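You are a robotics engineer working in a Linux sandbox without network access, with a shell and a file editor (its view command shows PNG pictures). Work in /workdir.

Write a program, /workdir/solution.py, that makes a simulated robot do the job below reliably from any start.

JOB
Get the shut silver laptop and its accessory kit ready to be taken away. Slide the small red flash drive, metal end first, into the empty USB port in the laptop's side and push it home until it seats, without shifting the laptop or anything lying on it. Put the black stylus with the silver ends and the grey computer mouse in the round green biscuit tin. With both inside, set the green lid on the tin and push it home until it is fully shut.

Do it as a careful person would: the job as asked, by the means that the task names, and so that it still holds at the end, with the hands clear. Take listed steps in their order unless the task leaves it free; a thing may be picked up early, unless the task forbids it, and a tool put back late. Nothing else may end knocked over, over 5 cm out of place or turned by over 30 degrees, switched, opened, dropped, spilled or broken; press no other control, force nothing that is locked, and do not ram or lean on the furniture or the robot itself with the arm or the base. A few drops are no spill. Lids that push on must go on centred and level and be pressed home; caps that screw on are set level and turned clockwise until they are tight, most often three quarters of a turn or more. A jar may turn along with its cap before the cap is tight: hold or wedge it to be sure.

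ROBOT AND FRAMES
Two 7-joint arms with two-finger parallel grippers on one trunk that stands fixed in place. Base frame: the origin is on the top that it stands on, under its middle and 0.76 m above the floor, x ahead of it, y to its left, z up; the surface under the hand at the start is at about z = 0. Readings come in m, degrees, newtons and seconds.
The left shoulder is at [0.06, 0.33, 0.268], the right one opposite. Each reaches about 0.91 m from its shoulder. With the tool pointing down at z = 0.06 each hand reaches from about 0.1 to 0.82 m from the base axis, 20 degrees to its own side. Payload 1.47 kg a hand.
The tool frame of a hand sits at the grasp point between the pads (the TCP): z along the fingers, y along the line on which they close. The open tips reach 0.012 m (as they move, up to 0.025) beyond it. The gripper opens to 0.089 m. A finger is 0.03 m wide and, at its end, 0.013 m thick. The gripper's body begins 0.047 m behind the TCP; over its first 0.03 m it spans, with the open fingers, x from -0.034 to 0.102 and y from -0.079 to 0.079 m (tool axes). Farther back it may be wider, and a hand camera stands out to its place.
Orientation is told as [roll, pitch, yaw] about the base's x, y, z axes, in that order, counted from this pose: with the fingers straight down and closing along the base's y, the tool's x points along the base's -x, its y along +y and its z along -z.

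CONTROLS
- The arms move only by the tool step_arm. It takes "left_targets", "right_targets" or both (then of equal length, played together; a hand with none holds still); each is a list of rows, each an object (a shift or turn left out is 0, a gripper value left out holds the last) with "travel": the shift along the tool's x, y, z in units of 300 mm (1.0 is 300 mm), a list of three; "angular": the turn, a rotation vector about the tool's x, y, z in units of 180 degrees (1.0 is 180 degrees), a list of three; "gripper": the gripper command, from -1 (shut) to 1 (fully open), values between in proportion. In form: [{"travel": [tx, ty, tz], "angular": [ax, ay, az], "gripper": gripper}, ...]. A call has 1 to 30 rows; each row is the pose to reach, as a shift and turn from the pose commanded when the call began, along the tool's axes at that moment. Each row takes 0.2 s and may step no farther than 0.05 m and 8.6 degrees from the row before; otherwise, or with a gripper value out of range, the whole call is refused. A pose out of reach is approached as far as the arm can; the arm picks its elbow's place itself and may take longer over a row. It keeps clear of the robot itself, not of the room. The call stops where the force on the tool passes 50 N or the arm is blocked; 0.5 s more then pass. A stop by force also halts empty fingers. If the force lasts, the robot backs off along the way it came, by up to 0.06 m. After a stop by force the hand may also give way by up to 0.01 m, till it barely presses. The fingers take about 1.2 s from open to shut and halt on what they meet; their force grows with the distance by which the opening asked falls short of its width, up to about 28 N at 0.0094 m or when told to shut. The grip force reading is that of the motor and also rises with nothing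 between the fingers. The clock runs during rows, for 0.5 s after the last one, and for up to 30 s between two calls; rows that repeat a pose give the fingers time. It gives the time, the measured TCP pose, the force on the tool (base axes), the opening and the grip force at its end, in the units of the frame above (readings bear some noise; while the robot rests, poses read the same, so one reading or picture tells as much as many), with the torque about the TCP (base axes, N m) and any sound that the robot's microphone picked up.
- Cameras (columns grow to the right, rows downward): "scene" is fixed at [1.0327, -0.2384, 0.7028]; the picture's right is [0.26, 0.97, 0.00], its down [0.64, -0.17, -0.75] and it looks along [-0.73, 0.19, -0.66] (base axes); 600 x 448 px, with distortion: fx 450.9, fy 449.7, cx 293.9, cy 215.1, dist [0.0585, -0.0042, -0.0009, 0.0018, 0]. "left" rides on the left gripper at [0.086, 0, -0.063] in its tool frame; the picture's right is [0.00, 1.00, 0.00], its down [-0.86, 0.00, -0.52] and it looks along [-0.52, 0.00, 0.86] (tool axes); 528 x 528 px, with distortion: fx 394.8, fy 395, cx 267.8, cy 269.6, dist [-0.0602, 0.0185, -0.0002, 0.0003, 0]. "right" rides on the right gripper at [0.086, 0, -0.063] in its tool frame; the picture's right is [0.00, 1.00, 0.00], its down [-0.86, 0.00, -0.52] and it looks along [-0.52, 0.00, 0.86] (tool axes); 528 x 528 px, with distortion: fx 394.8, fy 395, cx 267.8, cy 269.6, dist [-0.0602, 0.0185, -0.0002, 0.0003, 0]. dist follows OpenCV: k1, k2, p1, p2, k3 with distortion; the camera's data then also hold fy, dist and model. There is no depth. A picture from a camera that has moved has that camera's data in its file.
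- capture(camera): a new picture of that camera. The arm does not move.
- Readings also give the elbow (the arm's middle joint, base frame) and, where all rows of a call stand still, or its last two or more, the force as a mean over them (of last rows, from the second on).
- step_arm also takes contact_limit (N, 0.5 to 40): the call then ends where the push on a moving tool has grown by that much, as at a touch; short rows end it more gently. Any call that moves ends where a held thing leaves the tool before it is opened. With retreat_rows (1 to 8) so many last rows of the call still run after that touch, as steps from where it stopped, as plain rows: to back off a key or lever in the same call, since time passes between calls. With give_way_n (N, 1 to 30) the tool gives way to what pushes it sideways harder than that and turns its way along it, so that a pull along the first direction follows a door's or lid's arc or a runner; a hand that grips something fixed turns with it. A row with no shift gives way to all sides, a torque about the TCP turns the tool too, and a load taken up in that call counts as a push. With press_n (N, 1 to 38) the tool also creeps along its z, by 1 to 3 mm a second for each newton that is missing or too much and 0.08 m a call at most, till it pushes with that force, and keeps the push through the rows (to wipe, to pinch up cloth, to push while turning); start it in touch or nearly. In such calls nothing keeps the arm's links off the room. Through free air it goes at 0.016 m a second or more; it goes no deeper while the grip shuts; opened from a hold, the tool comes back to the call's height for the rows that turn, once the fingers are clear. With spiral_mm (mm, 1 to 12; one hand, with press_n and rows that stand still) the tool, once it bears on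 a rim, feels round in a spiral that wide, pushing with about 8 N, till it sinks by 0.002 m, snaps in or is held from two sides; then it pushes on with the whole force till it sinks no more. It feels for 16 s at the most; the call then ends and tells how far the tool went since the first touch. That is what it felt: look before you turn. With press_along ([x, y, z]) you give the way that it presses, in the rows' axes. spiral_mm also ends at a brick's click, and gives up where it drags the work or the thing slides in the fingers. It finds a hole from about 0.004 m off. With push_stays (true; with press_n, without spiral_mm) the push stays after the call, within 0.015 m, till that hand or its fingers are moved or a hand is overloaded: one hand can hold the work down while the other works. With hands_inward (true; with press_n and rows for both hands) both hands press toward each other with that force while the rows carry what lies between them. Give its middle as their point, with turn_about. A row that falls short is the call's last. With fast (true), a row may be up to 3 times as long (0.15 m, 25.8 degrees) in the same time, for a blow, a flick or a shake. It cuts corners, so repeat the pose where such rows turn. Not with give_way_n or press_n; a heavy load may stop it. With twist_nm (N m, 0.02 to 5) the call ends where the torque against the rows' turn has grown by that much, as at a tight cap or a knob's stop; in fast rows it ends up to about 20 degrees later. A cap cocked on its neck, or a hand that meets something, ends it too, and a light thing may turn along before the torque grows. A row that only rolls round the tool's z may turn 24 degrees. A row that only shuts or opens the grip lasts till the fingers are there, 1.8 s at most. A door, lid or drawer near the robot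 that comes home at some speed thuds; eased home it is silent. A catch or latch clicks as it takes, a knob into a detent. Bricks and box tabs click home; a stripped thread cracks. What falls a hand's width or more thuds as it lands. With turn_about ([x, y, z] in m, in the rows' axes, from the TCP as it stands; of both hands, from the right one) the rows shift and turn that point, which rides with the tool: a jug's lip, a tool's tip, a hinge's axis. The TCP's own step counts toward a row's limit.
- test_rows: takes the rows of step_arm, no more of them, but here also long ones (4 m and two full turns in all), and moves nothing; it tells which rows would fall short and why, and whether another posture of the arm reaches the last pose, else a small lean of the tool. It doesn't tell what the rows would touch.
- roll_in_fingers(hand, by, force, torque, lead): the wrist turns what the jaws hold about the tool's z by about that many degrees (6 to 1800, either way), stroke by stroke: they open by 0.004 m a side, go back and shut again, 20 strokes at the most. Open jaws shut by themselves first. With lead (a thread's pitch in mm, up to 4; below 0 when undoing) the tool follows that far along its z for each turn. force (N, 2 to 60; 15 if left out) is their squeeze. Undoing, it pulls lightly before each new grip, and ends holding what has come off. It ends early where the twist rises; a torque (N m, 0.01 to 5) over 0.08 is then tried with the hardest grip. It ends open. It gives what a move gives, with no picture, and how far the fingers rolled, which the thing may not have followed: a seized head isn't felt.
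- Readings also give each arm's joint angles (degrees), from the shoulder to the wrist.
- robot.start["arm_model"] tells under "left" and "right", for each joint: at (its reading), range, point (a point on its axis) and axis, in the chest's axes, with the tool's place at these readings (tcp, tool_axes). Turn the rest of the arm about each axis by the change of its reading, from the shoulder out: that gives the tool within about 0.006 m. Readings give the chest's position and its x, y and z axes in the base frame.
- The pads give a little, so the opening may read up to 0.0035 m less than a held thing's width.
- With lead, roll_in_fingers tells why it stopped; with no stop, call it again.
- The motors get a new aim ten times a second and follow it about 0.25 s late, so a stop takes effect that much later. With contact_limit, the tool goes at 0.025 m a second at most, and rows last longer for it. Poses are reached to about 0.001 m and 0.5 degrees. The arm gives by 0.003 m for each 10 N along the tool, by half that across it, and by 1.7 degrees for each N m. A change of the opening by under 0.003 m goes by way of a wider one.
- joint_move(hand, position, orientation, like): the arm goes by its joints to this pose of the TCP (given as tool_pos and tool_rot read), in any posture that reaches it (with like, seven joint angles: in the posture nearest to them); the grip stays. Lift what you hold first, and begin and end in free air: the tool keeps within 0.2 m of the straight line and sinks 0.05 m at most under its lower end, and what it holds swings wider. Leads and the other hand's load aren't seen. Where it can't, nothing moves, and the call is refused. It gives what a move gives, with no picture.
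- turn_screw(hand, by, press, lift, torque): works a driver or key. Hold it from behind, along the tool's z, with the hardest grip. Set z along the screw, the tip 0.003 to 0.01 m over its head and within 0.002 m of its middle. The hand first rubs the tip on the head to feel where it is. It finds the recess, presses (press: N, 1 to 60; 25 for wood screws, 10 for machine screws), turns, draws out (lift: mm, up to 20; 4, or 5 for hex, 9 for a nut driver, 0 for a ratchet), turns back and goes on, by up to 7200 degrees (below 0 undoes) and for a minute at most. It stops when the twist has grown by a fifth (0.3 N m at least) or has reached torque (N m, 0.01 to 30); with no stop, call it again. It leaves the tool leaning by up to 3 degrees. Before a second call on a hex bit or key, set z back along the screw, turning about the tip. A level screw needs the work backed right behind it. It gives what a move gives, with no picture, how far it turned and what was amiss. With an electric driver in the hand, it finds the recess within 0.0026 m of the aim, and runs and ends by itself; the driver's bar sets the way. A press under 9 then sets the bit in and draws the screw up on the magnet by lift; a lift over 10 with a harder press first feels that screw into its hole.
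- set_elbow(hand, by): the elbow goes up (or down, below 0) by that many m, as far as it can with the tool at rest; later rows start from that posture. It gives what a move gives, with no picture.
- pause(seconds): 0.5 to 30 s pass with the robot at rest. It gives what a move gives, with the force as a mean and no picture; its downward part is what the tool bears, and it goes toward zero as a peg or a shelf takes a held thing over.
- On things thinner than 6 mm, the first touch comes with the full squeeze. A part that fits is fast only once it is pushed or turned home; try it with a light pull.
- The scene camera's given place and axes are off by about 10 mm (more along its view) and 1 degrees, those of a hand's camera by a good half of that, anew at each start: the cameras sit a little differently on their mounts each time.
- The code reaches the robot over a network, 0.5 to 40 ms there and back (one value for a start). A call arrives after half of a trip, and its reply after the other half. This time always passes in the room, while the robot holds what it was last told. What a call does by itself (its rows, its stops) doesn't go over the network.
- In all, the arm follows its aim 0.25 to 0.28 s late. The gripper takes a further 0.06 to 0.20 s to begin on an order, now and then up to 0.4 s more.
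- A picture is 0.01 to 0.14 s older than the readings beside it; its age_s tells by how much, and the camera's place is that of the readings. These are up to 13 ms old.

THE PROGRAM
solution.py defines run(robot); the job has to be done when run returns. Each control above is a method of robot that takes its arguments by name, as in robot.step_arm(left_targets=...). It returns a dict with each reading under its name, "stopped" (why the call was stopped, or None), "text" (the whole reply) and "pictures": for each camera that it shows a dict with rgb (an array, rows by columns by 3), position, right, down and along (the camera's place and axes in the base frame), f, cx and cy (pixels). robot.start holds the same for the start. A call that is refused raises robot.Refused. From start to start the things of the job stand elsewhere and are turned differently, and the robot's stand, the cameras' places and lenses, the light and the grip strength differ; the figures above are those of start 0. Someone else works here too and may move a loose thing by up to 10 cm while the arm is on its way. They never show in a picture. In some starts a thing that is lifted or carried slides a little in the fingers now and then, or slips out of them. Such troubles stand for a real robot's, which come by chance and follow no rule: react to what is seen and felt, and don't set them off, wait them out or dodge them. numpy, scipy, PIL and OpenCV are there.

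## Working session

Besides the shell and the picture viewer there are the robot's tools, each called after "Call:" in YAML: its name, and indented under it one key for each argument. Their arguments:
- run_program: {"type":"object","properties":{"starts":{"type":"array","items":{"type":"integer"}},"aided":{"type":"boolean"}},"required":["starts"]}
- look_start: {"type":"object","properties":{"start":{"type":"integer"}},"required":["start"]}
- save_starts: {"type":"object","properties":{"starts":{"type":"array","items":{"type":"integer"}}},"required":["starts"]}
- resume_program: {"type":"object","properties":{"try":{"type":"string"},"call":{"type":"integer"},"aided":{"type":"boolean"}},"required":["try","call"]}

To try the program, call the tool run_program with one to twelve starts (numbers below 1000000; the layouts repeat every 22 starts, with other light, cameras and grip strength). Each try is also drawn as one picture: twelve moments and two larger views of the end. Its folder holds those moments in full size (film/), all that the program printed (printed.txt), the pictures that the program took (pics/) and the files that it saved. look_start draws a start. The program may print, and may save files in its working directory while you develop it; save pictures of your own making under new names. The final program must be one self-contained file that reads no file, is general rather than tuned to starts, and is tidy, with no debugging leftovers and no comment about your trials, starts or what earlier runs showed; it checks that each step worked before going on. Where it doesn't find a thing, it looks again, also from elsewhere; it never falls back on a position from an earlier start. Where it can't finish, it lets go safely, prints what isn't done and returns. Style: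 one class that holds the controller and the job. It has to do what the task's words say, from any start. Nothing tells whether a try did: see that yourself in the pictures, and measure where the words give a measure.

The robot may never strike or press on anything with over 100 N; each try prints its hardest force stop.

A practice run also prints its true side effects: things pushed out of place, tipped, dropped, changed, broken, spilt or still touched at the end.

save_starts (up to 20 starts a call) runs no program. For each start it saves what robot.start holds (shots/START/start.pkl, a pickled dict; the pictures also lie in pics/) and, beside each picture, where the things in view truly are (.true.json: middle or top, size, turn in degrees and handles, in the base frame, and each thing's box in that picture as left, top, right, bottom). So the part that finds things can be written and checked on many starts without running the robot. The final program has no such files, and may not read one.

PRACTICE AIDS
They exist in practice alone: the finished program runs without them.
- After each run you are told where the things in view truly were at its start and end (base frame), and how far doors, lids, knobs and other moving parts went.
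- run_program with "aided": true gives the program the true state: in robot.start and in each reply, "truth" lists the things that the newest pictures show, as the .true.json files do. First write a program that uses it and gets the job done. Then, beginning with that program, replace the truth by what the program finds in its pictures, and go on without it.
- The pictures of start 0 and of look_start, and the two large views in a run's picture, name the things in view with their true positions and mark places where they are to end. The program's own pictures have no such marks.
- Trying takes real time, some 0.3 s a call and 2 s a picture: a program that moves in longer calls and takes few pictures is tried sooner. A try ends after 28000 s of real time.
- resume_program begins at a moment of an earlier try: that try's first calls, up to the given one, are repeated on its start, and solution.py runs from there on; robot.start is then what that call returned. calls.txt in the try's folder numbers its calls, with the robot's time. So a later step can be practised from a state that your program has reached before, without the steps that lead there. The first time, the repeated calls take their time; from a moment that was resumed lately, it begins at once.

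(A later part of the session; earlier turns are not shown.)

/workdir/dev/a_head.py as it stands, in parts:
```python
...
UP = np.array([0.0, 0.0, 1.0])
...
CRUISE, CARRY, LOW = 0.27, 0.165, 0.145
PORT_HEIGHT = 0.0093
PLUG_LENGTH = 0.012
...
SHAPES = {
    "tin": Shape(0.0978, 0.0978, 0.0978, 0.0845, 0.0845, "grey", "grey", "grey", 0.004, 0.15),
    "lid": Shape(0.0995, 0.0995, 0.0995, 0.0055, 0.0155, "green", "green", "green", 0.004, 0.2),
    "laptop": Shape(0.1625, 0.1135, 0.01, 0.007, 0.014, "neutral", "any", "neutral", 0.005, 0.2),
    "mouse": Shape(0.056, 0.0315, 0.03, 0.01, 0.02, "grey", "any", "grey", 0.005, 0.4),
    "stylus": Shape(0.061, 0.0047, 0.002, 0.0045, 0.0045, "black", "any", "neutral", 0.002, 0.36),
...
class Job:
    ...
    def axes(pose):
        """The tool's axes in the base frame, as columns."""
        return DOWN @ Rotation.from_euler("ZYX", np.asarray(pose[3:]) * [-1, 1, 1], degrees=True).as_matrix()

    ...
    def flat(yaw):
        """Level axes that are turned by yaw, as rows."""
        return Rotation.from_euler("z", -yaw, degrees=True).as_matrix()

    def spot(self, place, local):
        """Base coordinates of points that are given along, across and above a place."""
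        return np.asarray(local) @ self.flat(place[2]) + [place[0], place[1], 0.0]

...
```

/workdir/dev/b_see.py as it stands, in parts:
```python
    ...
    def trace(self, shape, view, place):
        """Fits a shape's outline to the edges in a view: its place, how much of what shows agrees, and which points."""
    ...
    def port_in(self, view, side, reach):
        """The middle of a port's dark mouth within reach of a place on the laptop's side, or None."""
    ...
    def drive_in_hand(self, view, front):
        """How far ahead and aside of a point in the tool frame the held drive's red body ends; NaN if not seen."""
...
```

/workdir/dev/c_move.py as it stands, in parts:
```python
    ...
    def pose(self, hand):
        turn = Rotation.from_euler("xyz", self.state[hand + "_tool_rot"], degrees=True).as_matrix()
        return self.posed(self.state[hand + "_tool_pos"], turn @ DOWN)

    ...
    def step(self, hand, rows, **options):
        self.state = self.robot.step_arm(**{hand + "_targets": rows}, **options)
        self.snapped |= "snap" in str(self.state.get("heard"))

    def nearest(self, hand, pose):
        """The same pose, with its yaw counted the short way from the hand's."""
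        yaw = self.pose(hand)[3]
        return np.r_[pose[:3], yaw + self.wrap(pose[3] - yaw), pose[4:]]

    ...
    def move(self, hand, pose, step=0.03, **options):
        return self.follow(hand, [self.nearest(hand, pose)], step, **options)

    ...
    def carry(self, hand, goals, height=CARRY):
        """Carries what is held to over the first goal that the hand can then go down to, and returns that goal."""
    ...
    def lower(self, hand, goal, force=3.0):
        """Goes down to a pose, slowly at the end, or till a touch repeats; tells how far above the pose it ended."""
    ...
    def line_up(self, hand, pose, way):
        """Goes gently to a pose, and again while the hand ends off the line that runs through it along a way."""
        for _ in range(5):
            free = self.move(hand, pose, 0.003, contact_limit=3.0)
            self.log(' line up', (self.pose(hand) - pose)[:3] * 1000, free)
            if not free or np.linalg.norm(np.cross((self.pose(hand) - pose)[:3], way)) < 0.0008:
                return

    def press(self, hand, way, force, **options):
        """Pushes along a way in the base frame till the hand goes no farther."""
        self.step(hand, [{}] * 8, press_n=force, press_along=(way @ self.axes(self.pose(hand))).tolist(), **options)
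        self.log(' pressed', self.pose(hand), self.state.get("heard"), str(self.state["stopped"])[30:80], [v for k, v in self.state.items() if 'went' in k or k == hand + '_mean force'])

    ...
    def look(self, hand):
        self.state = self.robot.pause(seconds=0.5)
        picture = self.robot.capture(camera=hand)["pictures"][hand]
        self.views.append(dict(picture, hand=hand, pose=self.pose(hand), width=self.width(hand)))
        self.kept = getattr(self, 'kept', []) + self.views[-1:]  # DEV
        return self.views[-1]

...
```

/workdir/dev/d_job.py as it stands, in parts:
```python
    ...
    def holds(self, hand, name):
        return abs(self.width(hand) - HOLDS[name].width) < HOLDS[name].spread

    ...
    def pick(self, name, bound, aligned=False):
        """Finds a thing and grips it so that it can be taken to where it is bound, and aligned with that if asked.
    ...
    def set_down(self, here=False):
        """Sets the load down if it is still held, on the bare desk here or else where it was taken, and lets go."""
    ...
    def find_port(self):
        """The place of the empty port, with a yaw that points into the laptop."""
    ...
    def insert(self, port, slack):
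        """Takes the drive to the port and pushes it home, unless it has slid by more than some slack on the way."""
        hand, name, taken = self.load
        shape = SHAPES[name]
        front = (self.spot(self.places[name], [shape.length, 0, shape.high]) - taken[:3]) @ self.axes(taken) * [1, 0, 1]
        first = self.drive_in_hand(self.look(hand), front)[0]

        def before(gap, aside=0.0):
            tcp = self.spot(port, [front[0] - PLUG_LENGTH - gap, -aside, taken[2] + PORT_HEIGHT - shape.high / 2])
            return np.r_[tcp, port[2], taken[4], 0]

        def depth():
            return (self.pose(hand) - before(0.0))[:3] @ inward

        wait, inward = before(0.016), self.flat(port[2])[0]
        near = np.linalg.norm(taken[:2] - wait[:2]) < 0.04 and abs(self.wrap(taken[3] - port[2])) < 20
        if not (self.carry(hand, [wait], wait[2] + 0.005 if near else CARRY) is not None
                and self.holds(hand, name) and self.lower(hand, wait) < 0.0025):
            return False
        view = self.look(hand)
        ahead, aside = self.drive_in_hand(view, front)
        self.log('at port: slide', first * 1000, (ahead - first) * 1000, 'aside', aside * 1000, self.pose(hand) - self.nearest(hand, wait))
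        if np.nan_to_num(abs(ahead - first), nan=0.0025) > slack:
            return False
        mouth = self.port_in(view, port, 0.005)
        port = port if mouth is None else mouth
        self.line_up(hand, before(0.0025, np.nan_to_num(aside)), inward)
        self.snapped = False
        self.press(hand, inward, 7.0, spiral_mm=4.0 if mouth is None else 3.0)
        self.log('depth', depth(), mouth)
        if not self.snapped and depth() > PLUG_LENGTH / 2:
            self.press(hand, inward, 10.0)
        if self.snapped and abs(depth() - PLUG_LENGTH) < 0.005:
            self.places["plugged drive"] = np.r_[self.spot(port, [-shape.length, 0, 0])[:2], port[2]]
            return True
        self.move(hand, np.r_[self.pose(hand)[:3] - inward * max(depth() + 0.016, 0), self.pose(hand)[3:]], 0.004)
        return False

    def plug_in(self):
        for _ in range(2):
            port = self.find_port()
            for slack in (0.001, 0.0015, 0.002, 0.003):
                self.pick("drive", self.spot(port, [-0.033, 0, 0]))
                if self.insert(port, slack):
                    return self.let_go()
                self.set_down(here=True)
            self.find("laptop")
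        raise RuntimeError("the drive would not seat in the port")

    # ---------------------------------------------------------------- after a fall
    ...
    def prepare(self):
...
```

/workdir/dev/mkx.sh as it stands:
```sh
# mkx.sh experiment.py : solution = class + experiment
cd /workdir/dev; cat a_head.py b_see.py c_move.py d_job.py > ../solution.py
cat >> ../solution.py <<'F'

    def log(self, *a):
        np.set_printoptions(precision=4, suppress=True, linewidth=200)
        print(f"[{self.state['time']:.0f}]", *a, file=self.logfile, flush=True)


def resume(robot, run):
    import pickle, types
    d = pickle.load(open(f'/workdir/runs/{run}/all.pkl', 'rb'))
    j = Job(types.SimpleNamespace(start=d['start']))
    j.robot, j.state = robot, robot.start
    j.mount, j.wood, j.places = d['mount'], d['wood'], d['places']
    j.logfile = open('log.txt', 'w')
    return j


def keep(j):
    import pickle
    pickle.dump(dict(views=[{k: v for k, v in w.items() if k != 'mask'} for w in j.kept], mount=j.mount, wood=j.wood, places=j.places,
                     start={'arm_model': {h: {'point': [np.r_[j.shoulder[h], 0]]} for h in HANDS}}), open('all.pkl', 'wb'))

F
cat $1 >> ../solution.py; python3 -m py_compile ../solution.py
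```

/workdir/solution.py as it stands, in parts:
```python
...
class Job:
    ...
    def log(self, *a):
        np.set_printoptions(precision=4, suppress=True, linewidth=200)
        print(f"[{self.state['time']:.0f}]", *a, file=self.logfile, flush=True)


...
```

```bash
cd /workdir/dev; mkdir -p old/082; cp a_head.py b_see.py c_move.py d_job.py old/082/; python3 - <<'E'
s=open('d_job.py').read()
s=s.replace('''        first = self.drive_in_hand(self.look(hand), front)[0]
''','''        first = self.look(hand)
''')
s=s.replace('''        ahead, aside = self.drive_in_hand(view, front)
        self.log('at port: slide', first * 1000, (ahead - first) * 1000, 'aside', aside * 1000, self.pose(hand) - self.nearest(hand, wait))
        if np.nan_to_num(abs(ahead - first), nan=0.0025) > slack:
            return False
''','''        slide = self.drive_in_hand(dict(first, rgb=view["rgb"]), front)[0] - self.drive_in_hand(first, front)[0]
        aside = self.drive_in_hand(view, front)[1]
        self.log('at port: slide', 0, slide * 1000, 'aside', aside * 1000, self.pose(hand) - self.nearest(hand, wait))
        if np.nan_to_num(abs(slide), nan=0.0025) > slack:
            return False
''')
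s=s.replace("for slack in (0.001, 0.0015, 0.002, 0.003):","for slack in (0.0007, 0.0007, 0.001, 0.003):")
open('d_job.py','w').write(s)
E
cat > x57.py <<'E'

def run(robot):
    import traceback
    j = Job(robot)
    j.logfile = open('log.txt', 'w')
    res = open('res.txt', 'w')
    rng = np.random.default_rng(int(robot.start['pictures']['scene']['rgb'].sum()))
    try:
        j.prepare()
        port = j.find_port()
        count = 0
        for _ in range(8):
            j.pick('drive', j.spot(port, [-0.033, 0, 0]))
            hand, name, taken = j.load
            shape = SHAPES[name]
            front = (j.spot(j.places[name], [shape.length, 0, shape.high]) - taken[:3]) @ j.axes(taken) * [1, 0, 1]
            first = j.look(hand)

            def before(gap, aside=0.0):
                tcp = j.spot(port, [front[0] - PLUG_LENGTH - gap, -aside, taken[2] + PORT_HEIGHT - shape.high / 2])
                return np.r_[tcp, port[2], taken[4], 0]

            wait, inward = before(0.016), j.flat(port[2])[0]
            near = np.linalg.norm(taken[:2] - wait[:2]) < 0.04
            ok = j.carry(hand, [wait], wait[2] + 0.005 if near else CARRY) is not None and j.holds(hand, name) and j.lower(hand, wait) < 0.0025
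            while ok and count < 42:
                view = j.look(hand)
                slide = j.drive_in_hand(dict(first, rgb=view["rgb"]), front)[0] - j.drive_in_hand(first, front)[0]
                aside = j.drive_in_hand(view, front)[1]
                mouth = j.port_in(view, port, 0.005)
                print('look', hand, f'{slide*1000:.2f}', np.round((mouth - port)[:2] * 1000, 2), file=res, flush=True)
                port = mouth
                if not abs(slide) < 0.0007:
                    break
                size = rng.choice([1.5, 2.0, 3.0])
                for k in range(3):
                    count += 1
                    err = rng.normal(0, 0.0003, 2)
                    j.line_up(hand, before(0.0025, aside + err[0]) + [0, 0, err[1], 0, 0, 0], inward)
                    j.snapped, t0 = False, j.state['time']
                    j.press(hand, inward, 7.0, spiral_mm=float(size))
                    depth = (j.pose(hand) - before(0.0))[:3] @ inward
                    went = next((v for k, v in j.state.items() if 'went' in k), None)
                    print('try', size, f"{j.state['time'] - t0:.1f}", j.snapped, f'{depth*1000:.1f}', went, j.state[hand + '_ft_force'], str(j.state['stopped'])[:60], file=res, flush=True)
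                    j.move(hand, np.r_[j.pose(hand)[:3] - inward * max(depth + 0.004, 0), j.pose(hand)[3:]], 0.004)
                    if not j.snapped:
                        break
                j.move(hand, before(0.016))
            j.set_down(here=True)
            if count >= 42:
                break
        j.log('DONE')
    except Exception:
        traceback.print_exc(file=j.logfile)
E
sh mkx.sh x57.py
```

```text
(no output)
```

Call:
run_program:
  starts: [1155,1415,1332,1158,1094,1116,1411,1418]
  aided: true

```text
start 1155: the program ran to its end; ended at 773 s after 458 calls; force stops 0; side effects: none; picture: runs/084_start1155/film.png
truly, at the start (base frame, m): stylus middle [0.472, -0.045, 0.005], turned -41.0 degrees; computer mouse middle [0.102, -0.176, 0.019], turned -108.0 degrees; biscuit tin middle [0.257, 0.177, 0.043], turned 174.0 degrees; kitchen scale tare button middle [0.503, 0.335, 0.06], slid to -0.0 (shut 0.0, open 0.002); kitchen scale middle [0.589, 0.39, 0.053], turned -90.0 degrees; lid middle [0.28, 0.51, 0.017], turned -90.0 degrees; notebook middle [0.59, 0.39, 0.037], turned 0.0 degrees; pencil middle [0.669, -0.144, 0.089], turned -9.0 degrees; laptop lid middle [0.548, 0.35, 0.014], turned to -0.0 degrees (shut 0.0, open 105.0); notebook middle [0.59, 0.39, 0.025], turned 0.0 degrees; laptop middle [0.55, 0.35, 0.007], turned -85.0 degrees; stylus stand middle [0.575, -0.11, 0.025], turned -90.0 degrees; pen middle [0.683, -0.172, 0.075], turned 49.0 degrees; flash drive middle [0.486, 0.08, 0.004], turned -90.0 degrees; mug middle [0.48, -0.21, 0.053], turned 115.0 degrees; marker pen middle [0.697, -0.133, 0.072], turned 37.0 degrees
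truly, at the end (base frame, m): stylus middle [0.472, -0.045, 0.005], turned -41.0 degrees; computer mouse middle [0.102, -0.176, 0.019], turned -108.0 degrees; biscuit tin middle [0.257, 0.177, 0.043], turned 174.0 degrees; flash drive middle [0.646, 0.157, 0.004], turned 5.0 degrees; memory card middle [0.616, 0.202, 0.009], turned 3.0 degrees; kitchen scale tare button middle [0.495, 0.341, 0.06], slid to -0.0 (shut 0.0, open 0.002); pencil middle [0.669, -0.144, 0.089], turned -9.0 degrees; pen middle [0.719, -0.128, 0.075], turned -132.0 degrees; kitchen scale middle [0.583, 0.393, 0.053], turned -92.0 degrees; marker pen middle [0.697, -0.133, 0.072], turned 37.0 degrees; laptop lid middle [0.544, 0.355, 0.014], turned to -0.0 degrees (shut 0.0, open 105.0); notebook middle [0.584, 0.394, 0.037], turned -2.0 degrees; laptop middle [0.545, 0.355, 0.007], turned -87.0 degrees; notebook middle [0.585, 0.394, 0.024], turned -2.0 degrees; stylus stand middle [0.575, -0.11, 0.025], turned -90.0 degrees; pen pot middle [0.7, -0.149, 0.049], turned -70.0 degrees
truly, parts that move: kitchen scale tare button slides from 0 (shut) to 2 (open) mm: -0 at the start, -0 to -0 on the way, -0 at the end; laptop lid turns from 0 (shut) to 105 (open) degrees: -0 at the start, -0 to -0 on the way, -0 at the end; kitchen timer dial turns from 0 (shut) to 355 (open) degrees: 0 at the start, 0 to 0 on the way, 0 at the end

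start 1415: the program ran to its end; ended at 619 s after 330 calls; force stops 0; side effects: none; picture: runs/084_start1415/film.png
truly, at the start (base frame, m): stylus middle [0.523, -0.151, 0.005], turned -39.0 degrees; tin top [0.24, 0.078, 0.004], turned 101.0 degrees; computer mouse middle [0.032, -0.205, 0.019], turned 70.0 degrees; biscuit tin middle [0.24, 0.078, 0.043], turned 101.0 degrees; kitchen scale tare button middle [0.453, 0.185, 0.06], slid to -0.0 (shut 0.0, open 0.002); kitchen scale middle [0.539, 0.24, 0.053], turned -90.0 degrees; notebook middle [0.54, 0.24, 0.037], turned 0.0 degrees; laptop lid middle [0.498, 0.2, 0.014], turned to -0.0 degrees (shut 0.0, open 105.0); notebook middle [0.54, 0.24, 0.025], turned 0.0 degrees; laptop middle [0.5, 0.2, 0.007], turned -85.0 degrees; flash drive middle [0.436, -0.07, 0.004], turned -90.0 degrees; memory card middle [0.575, 0.048, 0.009], turned 5.0 degrees; lid middle [0.23, 0.36, 0.017], turned -90.0 degrees; memory card middle [0.292, -0.265, 0.001], turned -20.0 degrees; pencil middle [0.619, -0.294, 0.089], turned -9.0 degrees; stylus stand middle [0.525, -0.26, 0.025], turned -90.0 degrees
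truly, at the end (base frame, m): stylus middle [0.523, -0.151, 0.005], turned -39.0 degrees; tin top [0.24, 0.078, 0.004], turned 101.0 degrees; computer mouse middle [0.032, -0.205, 0.019], turned 70.0 degrees; biscuit tin middle [0.24, 0.078, 0.043], turned 101.0 degrees; flash drive middle [0.6, 0.008, 0.004], turned 5.0 degrees; memory card middle [0.57, 0.05, 0.009], turned 4.0 degrees; kitchen scale tare button middle [0.447, 0.188, 0.06], slid to -0.0 (shut 0.0, open 0.002); pencil middle [0.619, -0.294, 0.089], turned -9.0 degrees; pen middle [0.669, -0.278, 0.075], turned -132.0 degrees; kitchen scale middle [0.534, 0.241, 0.053], turned -91.0 degrees; marker pen middle [0.647, -0.283, 0.072], turned 37.0 degrees; laptop lid middle [0.496, 0.202, 0.014], turned to -0.0 degrees (shut 0.0, open 105.0); notebook middle [0.535, 0.241, 0.037], turned -1.0 degrees; laptop middle [0.497, 0.202, 0.007], turned -86.0 degrees; pencil middle [0.682, -0.305, 0.089], turned 170.0 degrees; notebook middle [0.536, 0.242, 0.024], turned -1.0 degrees
truly, parts that move: kitchen scale tare button slides from 0 (shut) to 2 (open) mm: -0 at the start, -0 to -0 on the way, -0 at the end; laptop lid turns from 0 (shut) to 105 (open) degrees: -0 at the start, -0 to -0 on the way, -0 at the end; kitchen timer dial turns from 0 (shut) to 355 (open) degrees: 0 at the start, 0 to 0 on the way, 0 at the end

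start 1332: the program ran to its end; ended at 145 s after 90 calls; force stops 0; side effects: spare drive is still touched; picture: runs/084_start1332/film.png
truly, at the start (base frame, m): stylus middle [0.319, -0.363, 0.005], turned -86.0 degrees; tin top [0.209, -0.152, 0.004], turned -172.0 degrees; computer mouse middle [0.106, -0.518, 0.019], turned -165.0 degrees; biscuit tin middle [0.209, -0.152, 0.043], turned -172.0 degrees; kitchen scale tare button middle [0.503, -0.065, 0.06], slid to -0.0 (shut 0.0, open 0.002); kitchen scale middle [0.589, -0.01, 0.053], turned -90.0 degrees; notebook middle [0.59, -0.01, 0.037], turned 0.0 degrees; laptop lid middle [0.548, -0.05, 0.014], turned to -0.0 degrees (shut 0.0, open 105.0); notebook middle [0.59, -0.01, 0.025], turned 0.0 degrees; laptop middle [0.55, -0.05, 0.007], turned -85.0 degrees; memory card middle [0.342, -0.515, 0.001], turned -20.0 degrees; flash drive middle [0.486, -0.32, 0.004], turned -90.0 degrees; mug middle [0.48, -0.61, 0.053], turned 115.0 degrees; lid middle [0.28, 0.11, 0.017], turned -90.0 degrees; stylus stand middle [0.575, -0.51, 0.025], turned -90.0 degrees; stylus middle [0.262, -0.61, 0.005], turned -82.0 degrees
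truly, at the end (base frame, m): stylus middle [0.319, -0.363, 0.005], turned -86.0 degrees; tin top [0.209, -0.152, 0.004], turned -172.0 degrees; computer mouse middle [0.106, -0.518, 0.019], turned -165.0 degrees; biscuit tin middle [0.209, -0.152, 0.043], turned -172.0 degrees; flash drive middle [0.655, -0.246, 0.01], turned 5.0 degrees; laptop middle [0.55, -0.05, 0.007], turned -85.0 degrees; laptop lid middle [0.548, -0.05, 0.014], turned to -0.0 degrees (shut 0.0, open 105.0); notebook middle [0.59, -0.01, 0.025], turned 0.0 degrees; notebook middle [0.589, -0.01, 0.037], turned 0.0 degrees; kitchen scale middle [0.589, -0.01, 0.053], turned -90.0 degrees; folded glasses middle [0.228, 0.67, 0.021], turned -86.0 degrees; glasses case middle [0.28, 0.85, 0.02], turned -80.0 degrees; mug middle [0.48, -0.61, 0.053], turned 115.0 degrees; memory card middle [0.342, -0.515, 0.001], turned -20.0 degrees; power bank middle [0.315, 0.57, 0.012], turned -90.0 degrees
truly, parts that move: kitchen scale tare button slides from 0 (shut) to 2 (open) mm: -0 at the start, -0 to -0 on the way, -0 at the end; laptop lid turns from 0 (shut) to 105 (open) degrees: -0 at the start, -0 to -0 on the way, -0 at the end

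start 1158: the program ran to its end; ended at 171 s after 100 calls; force stops 0; side effects: spare drive is still touched; picture: runs/084_start1158/film.png
truly, at the start (base frame, m): stylus middle [0.38, -0.257, 0.005], turned 83.0 degrees; tin top [0.23, -0.03, 0.004], turned -82.0 degrees; computer mouse middle [0.142, -0.203, 0.019], turned 71.0 degrees; biscuit tin middle [0.23, -0.03, 0.043], turned -82.0 degrees; mug middle [0.48, -0.31, 0.053], turned 115.0 degrees; memory card middle [0.342, -0.215, 0.001], turned -20.0 degrees; stylus stand middle [0.575, -0.21, 0.025], turned -90.0 degrees; pencil middle [0.669, -0.244, 0.089], turned -9.0 degrees; coaster middle [0.487, -0.326, 0.003], turned -90.0 degrees; flash drive middle [0.486, -0.02, 0.004], turned -90.0 degrees; kitchen scale tare button middle [0.503, 0.235, 0.06], slid to -0.0 (shut 0.0, open 0.002); pen middle [0.683, -0.272, 0.075], turned 49.0 degrees; stylus middle [0.262, -0.31, 0.005], turned -82.0 degrees; marker pen middle [0.697, -0.233, 0.072], turned 37.0 degrees; pen middle [0.719, -0.228, 0.075], turned -132.0 degrees; pen middle [0.709, -0.276, 0.075], turned 111.0 degrees
truly, at the end (base frame, m): stylus middle [0.38, -0.257, 0.005], turned 83.0 degrees; computer mouse middle [0.142, -0.203, 0.019], turned 71.0 degrees; biscuit tin middle [0.23, -0.03, 0.043], turned -82.0 degrees; flash drive middle [0.657, 0.059, 0.007], turned 5.0 degrees; memory card middle [0.625, 0.098, 0.009], turned 5.0 degrees; laptop middle [0.55, 0.25, 0.007], turned -85.0 degrees; laptop lid middle [0.548, 0.25, 0.014], turned to -0.0 degrees (shut 0.0, open 105.0); kitchen scale tare button middle [0.502, 0.235, 0.06], slid to -0.0 (shut 0.0, open 0.002); notebook middle [0.59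, 0.29, 0.025], turned 0.0 degrees; notebook middle [0.589, 0.29, 0.037], turned 0.0 degrees; stylus stand middle [0.575, -0.21, 0.025], turned -90.0 degrees; kitchen scale middle [0.589, 0.29, 0.053], turned -90.0 degrees; marker pen middle [0.697, -0.233, 0.072], turned 37.0 degrees; pen middle [0.719, -0.228, 0.075], turned -132.0 degrees; pencil middle [0.669, -0.244, 0.089], turned -9.0 degrees; pen pot middle [0.7, -0.25, 0.049], turned -70.0 degrees
truly, parts that move: kitchen scale tare button slides from 0 (shut) to 2 (open) mm: -0 at the start, -0 to -0 on the way, -0 at the end; kitchen timer dial turns from 0 (shut) to 355 (open) degrees: 0 at the start, 0 to 0 on the way, 0 at the end; laptop lid turns from 0 (shut) to 105 (open) degrees: -0 at the start, -0 to -0 on the way, -0 at the end

start 1094: the program ran to its end; ended at 752 s after 464 calls; force stops 0; side effects: none; picture: runs/084_start1094/film.png
truly, at the start (base frame, m): stylus middle [0.205, -0.243, 0.005], turned -177.0 degrees; tin top [0.253, 0.037, 0.004], turned -31.0 degrees; computer mouse middle [0.299, -0.156, 0.019], turned 105.0 degrees; biscuit tin middle [0.253, 0.037, 0.043], turned -31.0 degrees; kitchen scale tare button middle [0.503, 0.135, 0.06], slid to -0.0 (shut 0.0, open 0.002); kitchen scale middle [0.589, 0.19, 0.053], turned -90.0 degrees; notebook middle [0.59, 0.19, 0.037], turned 0.0 degrees; laptop lid middle [0.548, 0.15, 0.014], turned to -0.0 degrees (shut 0.0, open 105.0); notebook middle [0.59, 0.19, 0.025], turned 0.0 degrees; laptop middle [0.55, 0.15, 0.007], turned -85.0 degrees; lid middle [0.28, 0.31, 0.017], turned -90.0 degrees; flash drive middle [0.486, -0.12, 0.004], turned -90.0 degrees; memory card middle [0.625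, -0.002, 0.009], turned 5.0 degrees; memory card middle [0.342, -0.315, 0.001], turned -20.0 degrees; mug middle [0.48, -0.41, 0.053], turned 115.0 degrees; stylus stand middle [0.575, -0.31, 0.025], turned -90.0 degrees
truly, at the end (base frame, m): stylus middle [0.205, -0.243, 0.005], turned -177.0 degrees; tin top [0.253, 0.037, 0.004], turned -31.0 degrees; computer mouse middle [0.299, -0.156, 0.019], turned 105.0 degrees; biscuit tin middle [0.253, 0.037, 0.043], turned -31.0 degrees; flash drive middle [0.651, -0.048, 0.004], turned 5.0 degrees; memory card middle [0.62, -0.003, 0.009], turned 4.0 degrees; kitchen scale tare button middle [0.498, 0.135, 0.06], slid to -0.0 (shut 0.0, open 0.002); pencil middle [0.669, -0.344, 0.089], turned -9.0 degrees; pen middle [0.719, -0.328, 0.075], turned -132.0 degrees; marker pen middle [0.697, -0.333, 0.072], turned 37.0 degrees; kitchen scale middle [0.585, 0.189, 0.053], turned -91.0 degrees; laptop lid middle [0.546, 0.15, 0.014], turned to -0.0 degrees (shut 0.0, open 105.0); notebook middle [0.585, 0.189, 0.037], turned -1.0 degrees; laptop middle [0.548, 0.15, 0.007], turned -86.0 degrees; notebook middle [0.587, 0.189, 0.024], turned -1.0 degrees; stylus stand middle [0.575, -0.31, 0.025], turned -90.0 degrees
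truly, parts that move: kitchen scale tare button slides from 0 (shut) to 2 (open) mm: -0 at the start, -0 to -0 on the way, -0 at the end; laptop lid turns from 0 (shut) to 105 (open) degrees: -0 at the start, -0 to -0 on the way, -0 at the end; kitchen timer dial turns from 0 (shut) to 355 (open) degrees: 0 at the start, 0 to 0 on the way, 0 at the end

start 1116: the program ran to its end; ended at 522 s after 318 calls; force stops 0; side effects: none; picture: runs/084_start1116/film.png
truly, at the start (base frame, m): stylus middle [0.205, -0.243, 0.005], turned -177.0 degrees; tin top [0.253, 0.037, 0.004], turned -31.0 degrees; computer mouse middle [0.299, -0.156, 0.019], turned 105.0 degrees; biscuit tin middle [0.253, 0.037, 0.043], turned -31.0 degrees; kitchen scale tare button middle [0.503, 0.135, 0.06], slid to -0.0 (shut 0.0, open 0.002); kitchen scale middle [0.589, 0.19, 0.053], turned -90.0 degrees; laptop lid middle [0.548, 0.15, 0.014], turned to -0.0 degrees (shut 0.0, open 105.0); notebook middle [0.59, 0.19, 0.037], turned 0.0 degrees; laptop middle [0.55, 0.15, 0.007], turned -85.0 degrees; notebook middle [0.59, 0.19, 0.025], turned 0.0 degrees; lid middle [0.28, 0.31, 0.017], turned -90.0 degrees; memory card middle [0.625, -0.002, 0.009], turned 5.0 degrees; flash drive middle [0.486, -0.12, 0.004], turned -90.0 degrees; memory card middle [0.342, -0.315, 0.001], turned -20.0 degrees; mug middle [0.48, -0.41, 0.053], turned 115.0 degrees; stylus stand middle [0.575, -0.31, 0.025], turned -90.0 degrees
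truly, at the end (base frame, m): stylus middle [0.205, -0.243, 0.005], turned -177.0 degrees; tin top [0.253, 0.037, 0.004], turned -31.0 degrees; computer mouse middle [0.299, -0.156, 0.019], turned 105.0 degrees; biscuit tin middle [0.253, 0.037, 0.043], turned -31.0 degrees; flash drive middle [0.65, -0.043, 0.004], turned 5.0 degrees; memory card middle [0.621, -0.003, 0.009], turned 4.0 degrees; kitchen scale tare button middle [0.499, 0.135, 0.06], slid to -0.0 (shut 0.0, open 0.002); pencil middle [0.669, -0.344, 0.089], turned -9.0 degrees; pen middle [0.719, -0.328, 0.075], turned -132.0 degrees; kitchen scale middle [0.586, 0.189, 0.053], turned -91.0 degrees; marker pen middle [0.697, -0.333, 0.072], turned 37.0 degrees; laptop lid middle [0.547, 0.15, 0.014], turned to -0.0 degrees (shut 0.0, open 105.0); notebook middle [0.587, 0.189, 0.037], turned -1.0 degrees; pencil middle [0.732, -0.355, 0.089], turned 170.0 degrees; laptop middle [0.548, 0.15, 0.007], turned -86.0 degrees; notebook middle [0.588, 0.189, 0.024], turned -1.0 degrees
truly, parts that move: kitchen scale tare button slides from 0 (shut) to 2 (open) mm: -0 at the start, -0 to -0 on the way, -0 at the end; laptop lid turns from 0 (shut) to 105 (open) degrees: -0 at the start, -0 to -0 on the way, -0 at the end; kitchen timer dial turns from 0 (shut) to 355 (open) degrees: 0 at the start, 0 to 0 on the way, 0 at the end

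start 1411: the program ran to its end; ended at 744 s after 446 calls; force stops 0; side effects: none; picture: runs/084_start1411/film.png
truly, at the start (base frame, m): stylus middle [0.544, 0.03, 0.005], turned 7.0 degrees; tin top [0.238, -0.015, 0.004], turned -93.0 degrees; computer mouse middle [0.154, -0.195, 0.019], turned 127.0 degrees; biscuit tin middle [0.238, -0.015, 0.043], turned -93.0 degrees; kitchen scale tare button middle [0.503, 0.235, 0.06], slid to -0.0 (shut 0.0, open 0.002); memory card middle [0.342, -0.215, 0.001], turned -20.0 degrees; flash drive middle [0.486, -0.02, 0.004], turned -90.0 degrees; mug middle [0.48, -0.31, 0.053], turned 115.0 degrees; kitchen scale middle [0.589, 0.29, 0.053], turned -90.0 degrees; laptop lid middle [0.548, 0.25, 0.014], turned to -0.0 degrees (shut 0.0, open 105.0); stylus stand middle [0.575, -0.21, 0.025], turned -90.0 degrees; lid middle [0.28, 0.41, 0.017], turned -90.0 degrees; stylus middle [0.262, -0.31, 0.005], turned -82.0 degrees; notebook middle [0.59, 0.29, 0.037], turned 0.0 degrees; pencil middle [0.669, -0.244, 0.089], turned -9.0 degrees; laptop middle [0.55, 0.25, 0.007], turned -85.0 degrees
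truly, at the end (base frame, m): stylus middle [0.544, 0.03, 0.005], turned 7.0 degrees; computer mouse middle [0.154, -0.195, 0.019], turned 127.0 degrees; biscuit tin middle [0.238, -0.015, 0.043], turned -93.0 degrees; flash drive middle [0.653, 0.06, 0.004], turned 5.0 degrees; memory card middle [0.623, 0.101, 0.009], turned 5.0 degrees; kitchen scale tare button middle [0.499, 0.238, 0.06], slid to -0.0 (shut 0.0, open 0.002); pencil middle [0.669, -0.244, 0.089], turned -9.0 degrees; pen middle [0.719, -0.228, 0.075], turned -132.0 degrees; kitchen scale middle [0.585, 0.292, 0.053], turned -90.0 degrees; marker pen middle [0.697, -0.233, 0.072], turned 37.0 degrees; laptop lid middle [0.547, 0.253, 0.014], turned to -0.0 degrees (shut 0.0, open 105.0); notebook middle [0.586, 0.292, 0.037], turned 0.0 degrees; pencil middle [0.732, -0.255, 0.089], turned 170.0 degrees; laptop middle [0.549, 0.253, 0.007], turned -85.0 degrees; notebook middle [0.587, 0.293, 0.024], turned 0.0 degrees; pen middle [0.683, -0.272, 0.075], turned 49.0 degrees
truly, parts that move: kitchen scale tare button slides from 0 (shut) to 2 (open) mm: -0 at the start, -0 to -0 on the way, -0 at the end; laptop lid turns from 0 (shut) to 105 (open) degrees: -0 at the start, -0 to -0 on the way, -0 at the end; kitchen timer dial turns from 0 (shut) to 355 (open) degrees: 0 at the start, 0 to 0 on the way, 0 at the end

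start 1418: the program ran to its end; ended at 586 s after 348 calls; force stops 0; side effects: none; picture: runs/084_start1418/film.png
truly, at the start (base frame, m): stylus middle [0.399, -0.213, 0.005], turned -11.0 degrees; tin top [0.18, -0.001, 0.004], turned -87.0 degrees; computer mouse middle [0.072, -0.189, 0.019], turned 112.0 degrees; biscuit tin middle [0.18, -0.001, 0.043], turned -87.0 degrees; kitchen scale tare button middle [0.503, 0.135, 0.06], slid to -0.0 (shut 0.0, open 0.002); memory card middle [0.342, -0.315, 0.001], turned -20.0 degrees; kitchen scale middle [0.589, 0.19, 0.053], turned -90.0 degrees; mug middle [0.48, -0.41, 0.053], turned 115.0 degrees; laptop lid middle [0.548, 0.15, 0.014], turned to -0.0 degrees (shut 0.0, open 105.0); lid middle [0.28, 0.31, 0.017], turned -90.0 degrees; notebook middle [0.59, 0.19, 0.037], turned 0.0 degrees; flash drive middle [0.486, -0.12, 0.004], turned -90.0 degrees; laptop middle [0.55, 0.15, 0.007], turned -85.0 degrees; notebook middle [0.59, 0.19, 0.025], turned 0.0 degrees; stylus stand middle [0.575, -0.31, 0.025], turned -90.0 degrees; pencil middle [0.669, -0.344, 0.089], turned -9.0 degrees
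truly, at the end (base frame, m): stylus middle [0.399, -0.213, 0.005], turned -11.0 degrees; tin top [0.18, -0.001, 0.004], turned -87.0 degrees; computer mouse middle [0.072, -0.189, 0.019], turned 112.0 degrees; biscuit tin middle [0.18, -0.001, 0.043], turned -87.0 degrees; flash drive middle [0.65, -0.047, 0.004], turned 5.0 degrees; memory card middle [0.619, -0.002, 0.009], turned 4.0 degrees; kitchen scale tare button middle [0.498, 0.136, 0.06], slid to -0.0 (shut 0.0, open 0.002); pencil middle [0.669, -0.344, 0.089], turned -9.0 degrees; marker pen middle [0.697, -0.333, 0.072], turned 37.0 degrees; kitchen scale middle [0.585, 0.189, 0.053], turned -91.0 degrees; folded glasses middle [0.228, 0.87, 0.021], turned -86.0 degrees; laptop lid middle [0.546, 0.15, 0.014], turned to -0.0 degrees (shut 0.0, open 105.0); notebook middle [0.585, 0.189, 0.037], turned -1.0 degrees; laptop middle [0.547, 0.15, 0.007], turned -86.0 degrees; notebook middle [0.587, 0.19, 0.024], turned -1.0 degrees; stylus stand middle [0.575, -0.31, 0.025], turned -90.0 degrees
truly, parts that move: kitchen scale tare button slides from 0 (shut) to 2 (open) mm: -0 at the start, -0 to -0 on the way, -0 at the end; laptop lid turns from 0 (shut) to 105 (open) degrees: -0 at the start, -0 to -0 on the way, -0 at the end; kitchen timer dial turns from 0 (shut) to 355 (open) degrees: 0 at the start, 0 to 0 on the way, 0 at the end
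```

```bash
cd /workdir; cat > dev/e53.py <<'E'
import glob,sys,re,numpy as np,collections
T=collections.defaultdict(list); M=collections.defaultdict(list)
for f in sorted(glob.glob(sys.argv[1]+'/res.txt')):
    last=None; n=0; re_=0
    for l in open(f):
        w=l.split()
        if w[0]=='try':
            T[w[1]].append((float(w[2]),w[3]=='True')); last=w[1]; n+=1
            if w[3]!='True': print(f[-12:-8],l.strip()[:150])
        else:
            d=np.array([float(x) for x in re.findall(r'-?\d+\.\d*',l.split('[')[1])])
            if last: M[last].append(np.linalg.norm(d))
            if not abs(float(w[2]))<0.7: re_+=1
            if last and np.linalg.norm(d)>0.8: print(f[-12:-8],'   moved',last,l.strip())
            last=None
    print(f[-12:-8],'tries',n,'slides',re_,open(f[:-7]+'log.txt').read().strip().split('\n')[-1][:80])
for k in sorted(T):
    a=np.array(T[k]); print(k,len(a),'fail',int((a[:,1]==0).sum()),'dur',np.percentile(a[:,0],[25,50,75,90,99]).round(1),'move',np.percentile(M[k],[50,90,100]).round(2))
E
python3 dev/e53.py 'runs/084*'
```

```text
1094 try 1.5 17.3 False -0.5 [-0.0012, 0.0003, -0.0002] [1.0, -6.5, -0.7] None
1094    moved 1.5 look right -0.21 [-1.68 -0.19]
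1094    moved 2.0 look right -1.48 [-1.1  -1.57]
1094    moved 3.0 look right 0.41 [0.85 0.58]
1094 try 1.5 17.3 False -0.4 [-0.0001, 0.0002, -0.0002] [1.4, -6.2, -0.4] None
1094 tries 43 slides 7 [752] DONE
1116    moved 3.0 look right 0.75 [-0.91 -0.37]
1116    moved 2.0 look right -0.62 [-1.1  -0.09]
1116 try 1.5 17.1 False -0.5 [-0.0014, 0.0003, 0.0034] [0.1, -6.9, 1.9] None
1116 tries 42 slides 2 [522] DONE
1155    moved 3.0 look left 2.53 [-1.45  0.4 ]
1155    moved 2.0 look left -0.29 [-0.82  0.29]
1155 try 2.0 17.4 False -1.1 [-0.0008, 0.0, 0.0004] [1.3, -7.7, 1.1] None
1155 try 1.5 17.3 False 0.0 [0.0003, 0.0003, -0.0004] [3.1, -8.5, -0.5] None
1155    moved 2.0 look left 0.68 [-2.78  0.37]
1155 try 3.0 17.4 False 1.3 [0.0001, 0.0018, -0.001] [1.7, -5.7, -1.0] None
1155    moved 3.0 look left 0.21 [1.19 2.09]
1155    moved 3.0 look left 0.51 [-3.36 -0.55]
1155 try 1.5 17.3 False 0.2 [-0.0004, 0.0002, -0.0002] [0.9, -7.6, 0.4] None
1155 try 2.0 13.9 False 5.0 [-0.001, 0.0058, 0.0023] [0.0, 0.1, -0.3] stopped in row 8 (left hand): it sank and bears again, or is
1155 tries 43 slides 4 [773] DONE
1158 try 1.5 17.4 False -0.7 [0.0019, 0.0003, -0.003] [-1.3, -6.7, 1.4] None
1158 tries 5 slides 0 TypeError: unsupported operand type(s) for -: 'NoneType' and 'float'
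1332 tries 3 slides 0 TypeError: unsupported operand type(s) for -: 'NoneType' and 'float'
1411 try 2.0 17.4 False -0.1 [-0.0009, 0.0002, -0.0023] [0.3, -7.1, 1.1] None
1411 try 1.5 17.3 False -0.1 [-0.0009, 0.0001, -0.0002] [2.7, -7.0, 0.1] None
1411    moved 2.0 look left 0.71 [-1.12 -0.29]
1411    moved 2.0 look left 1.03 [-1.24  0.28]
1411 try 3.0 17.4 False 0.6 [0.0004, 0.0017, 0.0016] [-1.1, -6.0, -1.6] None
1411    moved 3.0 look left -2.03 [1.9  1.83]
1411 try 1.5 17.6 False -0.1 [0.0001, 0.0001, -0.0004] [5.2, -7.7, -0.2] None
1411    moved 1.5 look left 0.06 [-0.22  1.2 ]
1411 try 3.0 17.1 False -0.5 [-0.0019, 0.0002, -0.0045] [5.5, -6.9, -0.2] None
1411 tries 38 slides 8 [744] DONE
1415    moved 2.0 look left -0.06 [-0.81 -0.09]
1415 try 1.5 17.3 False -0.9 [0.0002, 0.0, -0.0005] [5.7, -7.9, -1.4] None
1415 try 3.0 17.3 False -1.0 [0.0046, 0.0004, -0.0021] [-0.1, -6.0, 1.9] None
1415    moved 3.0 look left 0.27 [-0.99 -0.13]
1415    moved 3.0 look left 0.18 [-2.4   0.01]
1415 try 2.0 17.3 False -0.2 [-0.0003, 0.0002, 0.0002] [0.0, -6.2, 1.3] None
1415 tries 44 slides 2 [619] DONE
1418 try 2.0 17.1 False -0.5 [0.0001, 0.0007, 0.0009] [1.6, -6.8, -1.3] None
1418    moved 2.0 look right 0.23 [-1.04  0.2 ]
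1418    moved 2.0 look right 0.32 [-0.5  -1.06]
1418 try 1.5 17.3 False -0.3 [-0.0002, 0.0003, -0.0006] [0.9, -7.4, 1.5] None
1418 try 3.0 12.7 False 1.0 [-0.0074, 0.0007, 0.0044] [-1.3, -7.6, -1.9] None
1418    moved 3.0 look right 1.71 [-1.14  1.68]
1418 tries 42 slides 3 [586] DONE
1.5 71 fail 10 dur [ 4.   4.9  6.6 17.3 17.5] move [0.4  0.71 1.69]
2.0 99 fail 5 dur [ 2.7  4.7  5.6  7.1 17.4] move [0.6  1.17 2.8 ]
3.0 90 fail 5 dur [ 2.5  4.6  6.4  7.5 17.4] move [0.42 2.4  3.4 ]
```

```bash
cd /workdir/dev; python3 - <<'E'
s=open('x57.py').read()
a=s.index("                size = rng.choice"); b=s.index("                j.move(hand, before(0.016))")
s=s[:a]+'''                def depth():
                    return (j.pose(hand) - before(0.0))[:3] @ inward
                for k in range(2):
                    count += 1
                    j.line_up(hand, before(0.0025, aside), inward)
                    j.snapped, t0, trace = False, j.state['time'], []
                    side = np.cross(UP, inward)
                    if method == 'poke':
                        for n in range(20):
                            r, a = 0.00036 * np.sqrt(n), 2.4 * n
                            off = np.r_[r * np.cos(a) * side + r * np.sin(a) * UP, 0, 0, 0]
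                            if n:
                                j.move(hand, before(0.002, aside) + off, 0.003)
                            j.move(hand, before(-0.005, aside) + off, 0.001, contact_limit=2.0)
                            e = (j.pose(hand) - before(0.0, aside))[:3]
                            trace.append((round(e @ side * 1000, 1), round(e[2] * 1000, 1), round(depth() * 1000, 1), round(np.array(j.state[hand + '_ft_force']) @ inward)))
                            if depth() > 0.0025:
                                break
                    else:
                        last = np.zeros(3)
                        for n in range(36):
                            a = np.sqrt(10.5 * n); r = 0.0006 * a / 6.283
                            off = r * np.cos(a) * side + r * np.sin(a) * UP
                            row = {'travel': ((off - last) @ j.axes(j.pose(hand)) / 0.3).tolist()}
                            last = off
                            j.step(hand, [row] * (3 if n else 6), press_n=2.5, press_along=(inward @ j.axes(j.pose(hand))).tolist())
                            e = (j.pose(hand) - before(0.0, aside))[:3]
                            trace.append((round(e @ side * 1000, 1), round(e[2] * 1000, 1), round(depth() * 1000, 1), round(np.array(j.state[hand + '_ft_force']) @ inward)))
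                            if depth() > 0.0025:
                                break
                    if depth() > 0.0025:
                        j.press(hand, inward, 7.0)
                    print('try', method, len(trace), j.snapped, f'{depth()*1000:.1f}', f"{j.state['time'] - t0:.1f}", [tuple(map(float, t)) for t in trace], file=res, flush=True)
                    j.move(hand, np.r_[j.pose(hand)[:3] - inward * max(depth() + 0.004, 0), j.pose(hand)[3:]], 0.004)
                    j.move(hand, before(0.016))
                    if not j.snapped:
                        break
'''+s[b+len("                j.move(hand, before(0.016))\n"):]
s=s.replace("        count = 0\n","        count = 0\n        method = 'poke' if port[1] > 0.02 or port[1] < -0.1 else 'wipe'\n")
s=s.replace("count < 42","count < 24").replace("count >= 42","count >= 24")
s=s.replace("                print('look'","                if mouth is None:\n                    break\n                print('look'")
open('x58.py','w').write(s)
E
sh mkx.sh x58.py
```

```text
(no output)
```

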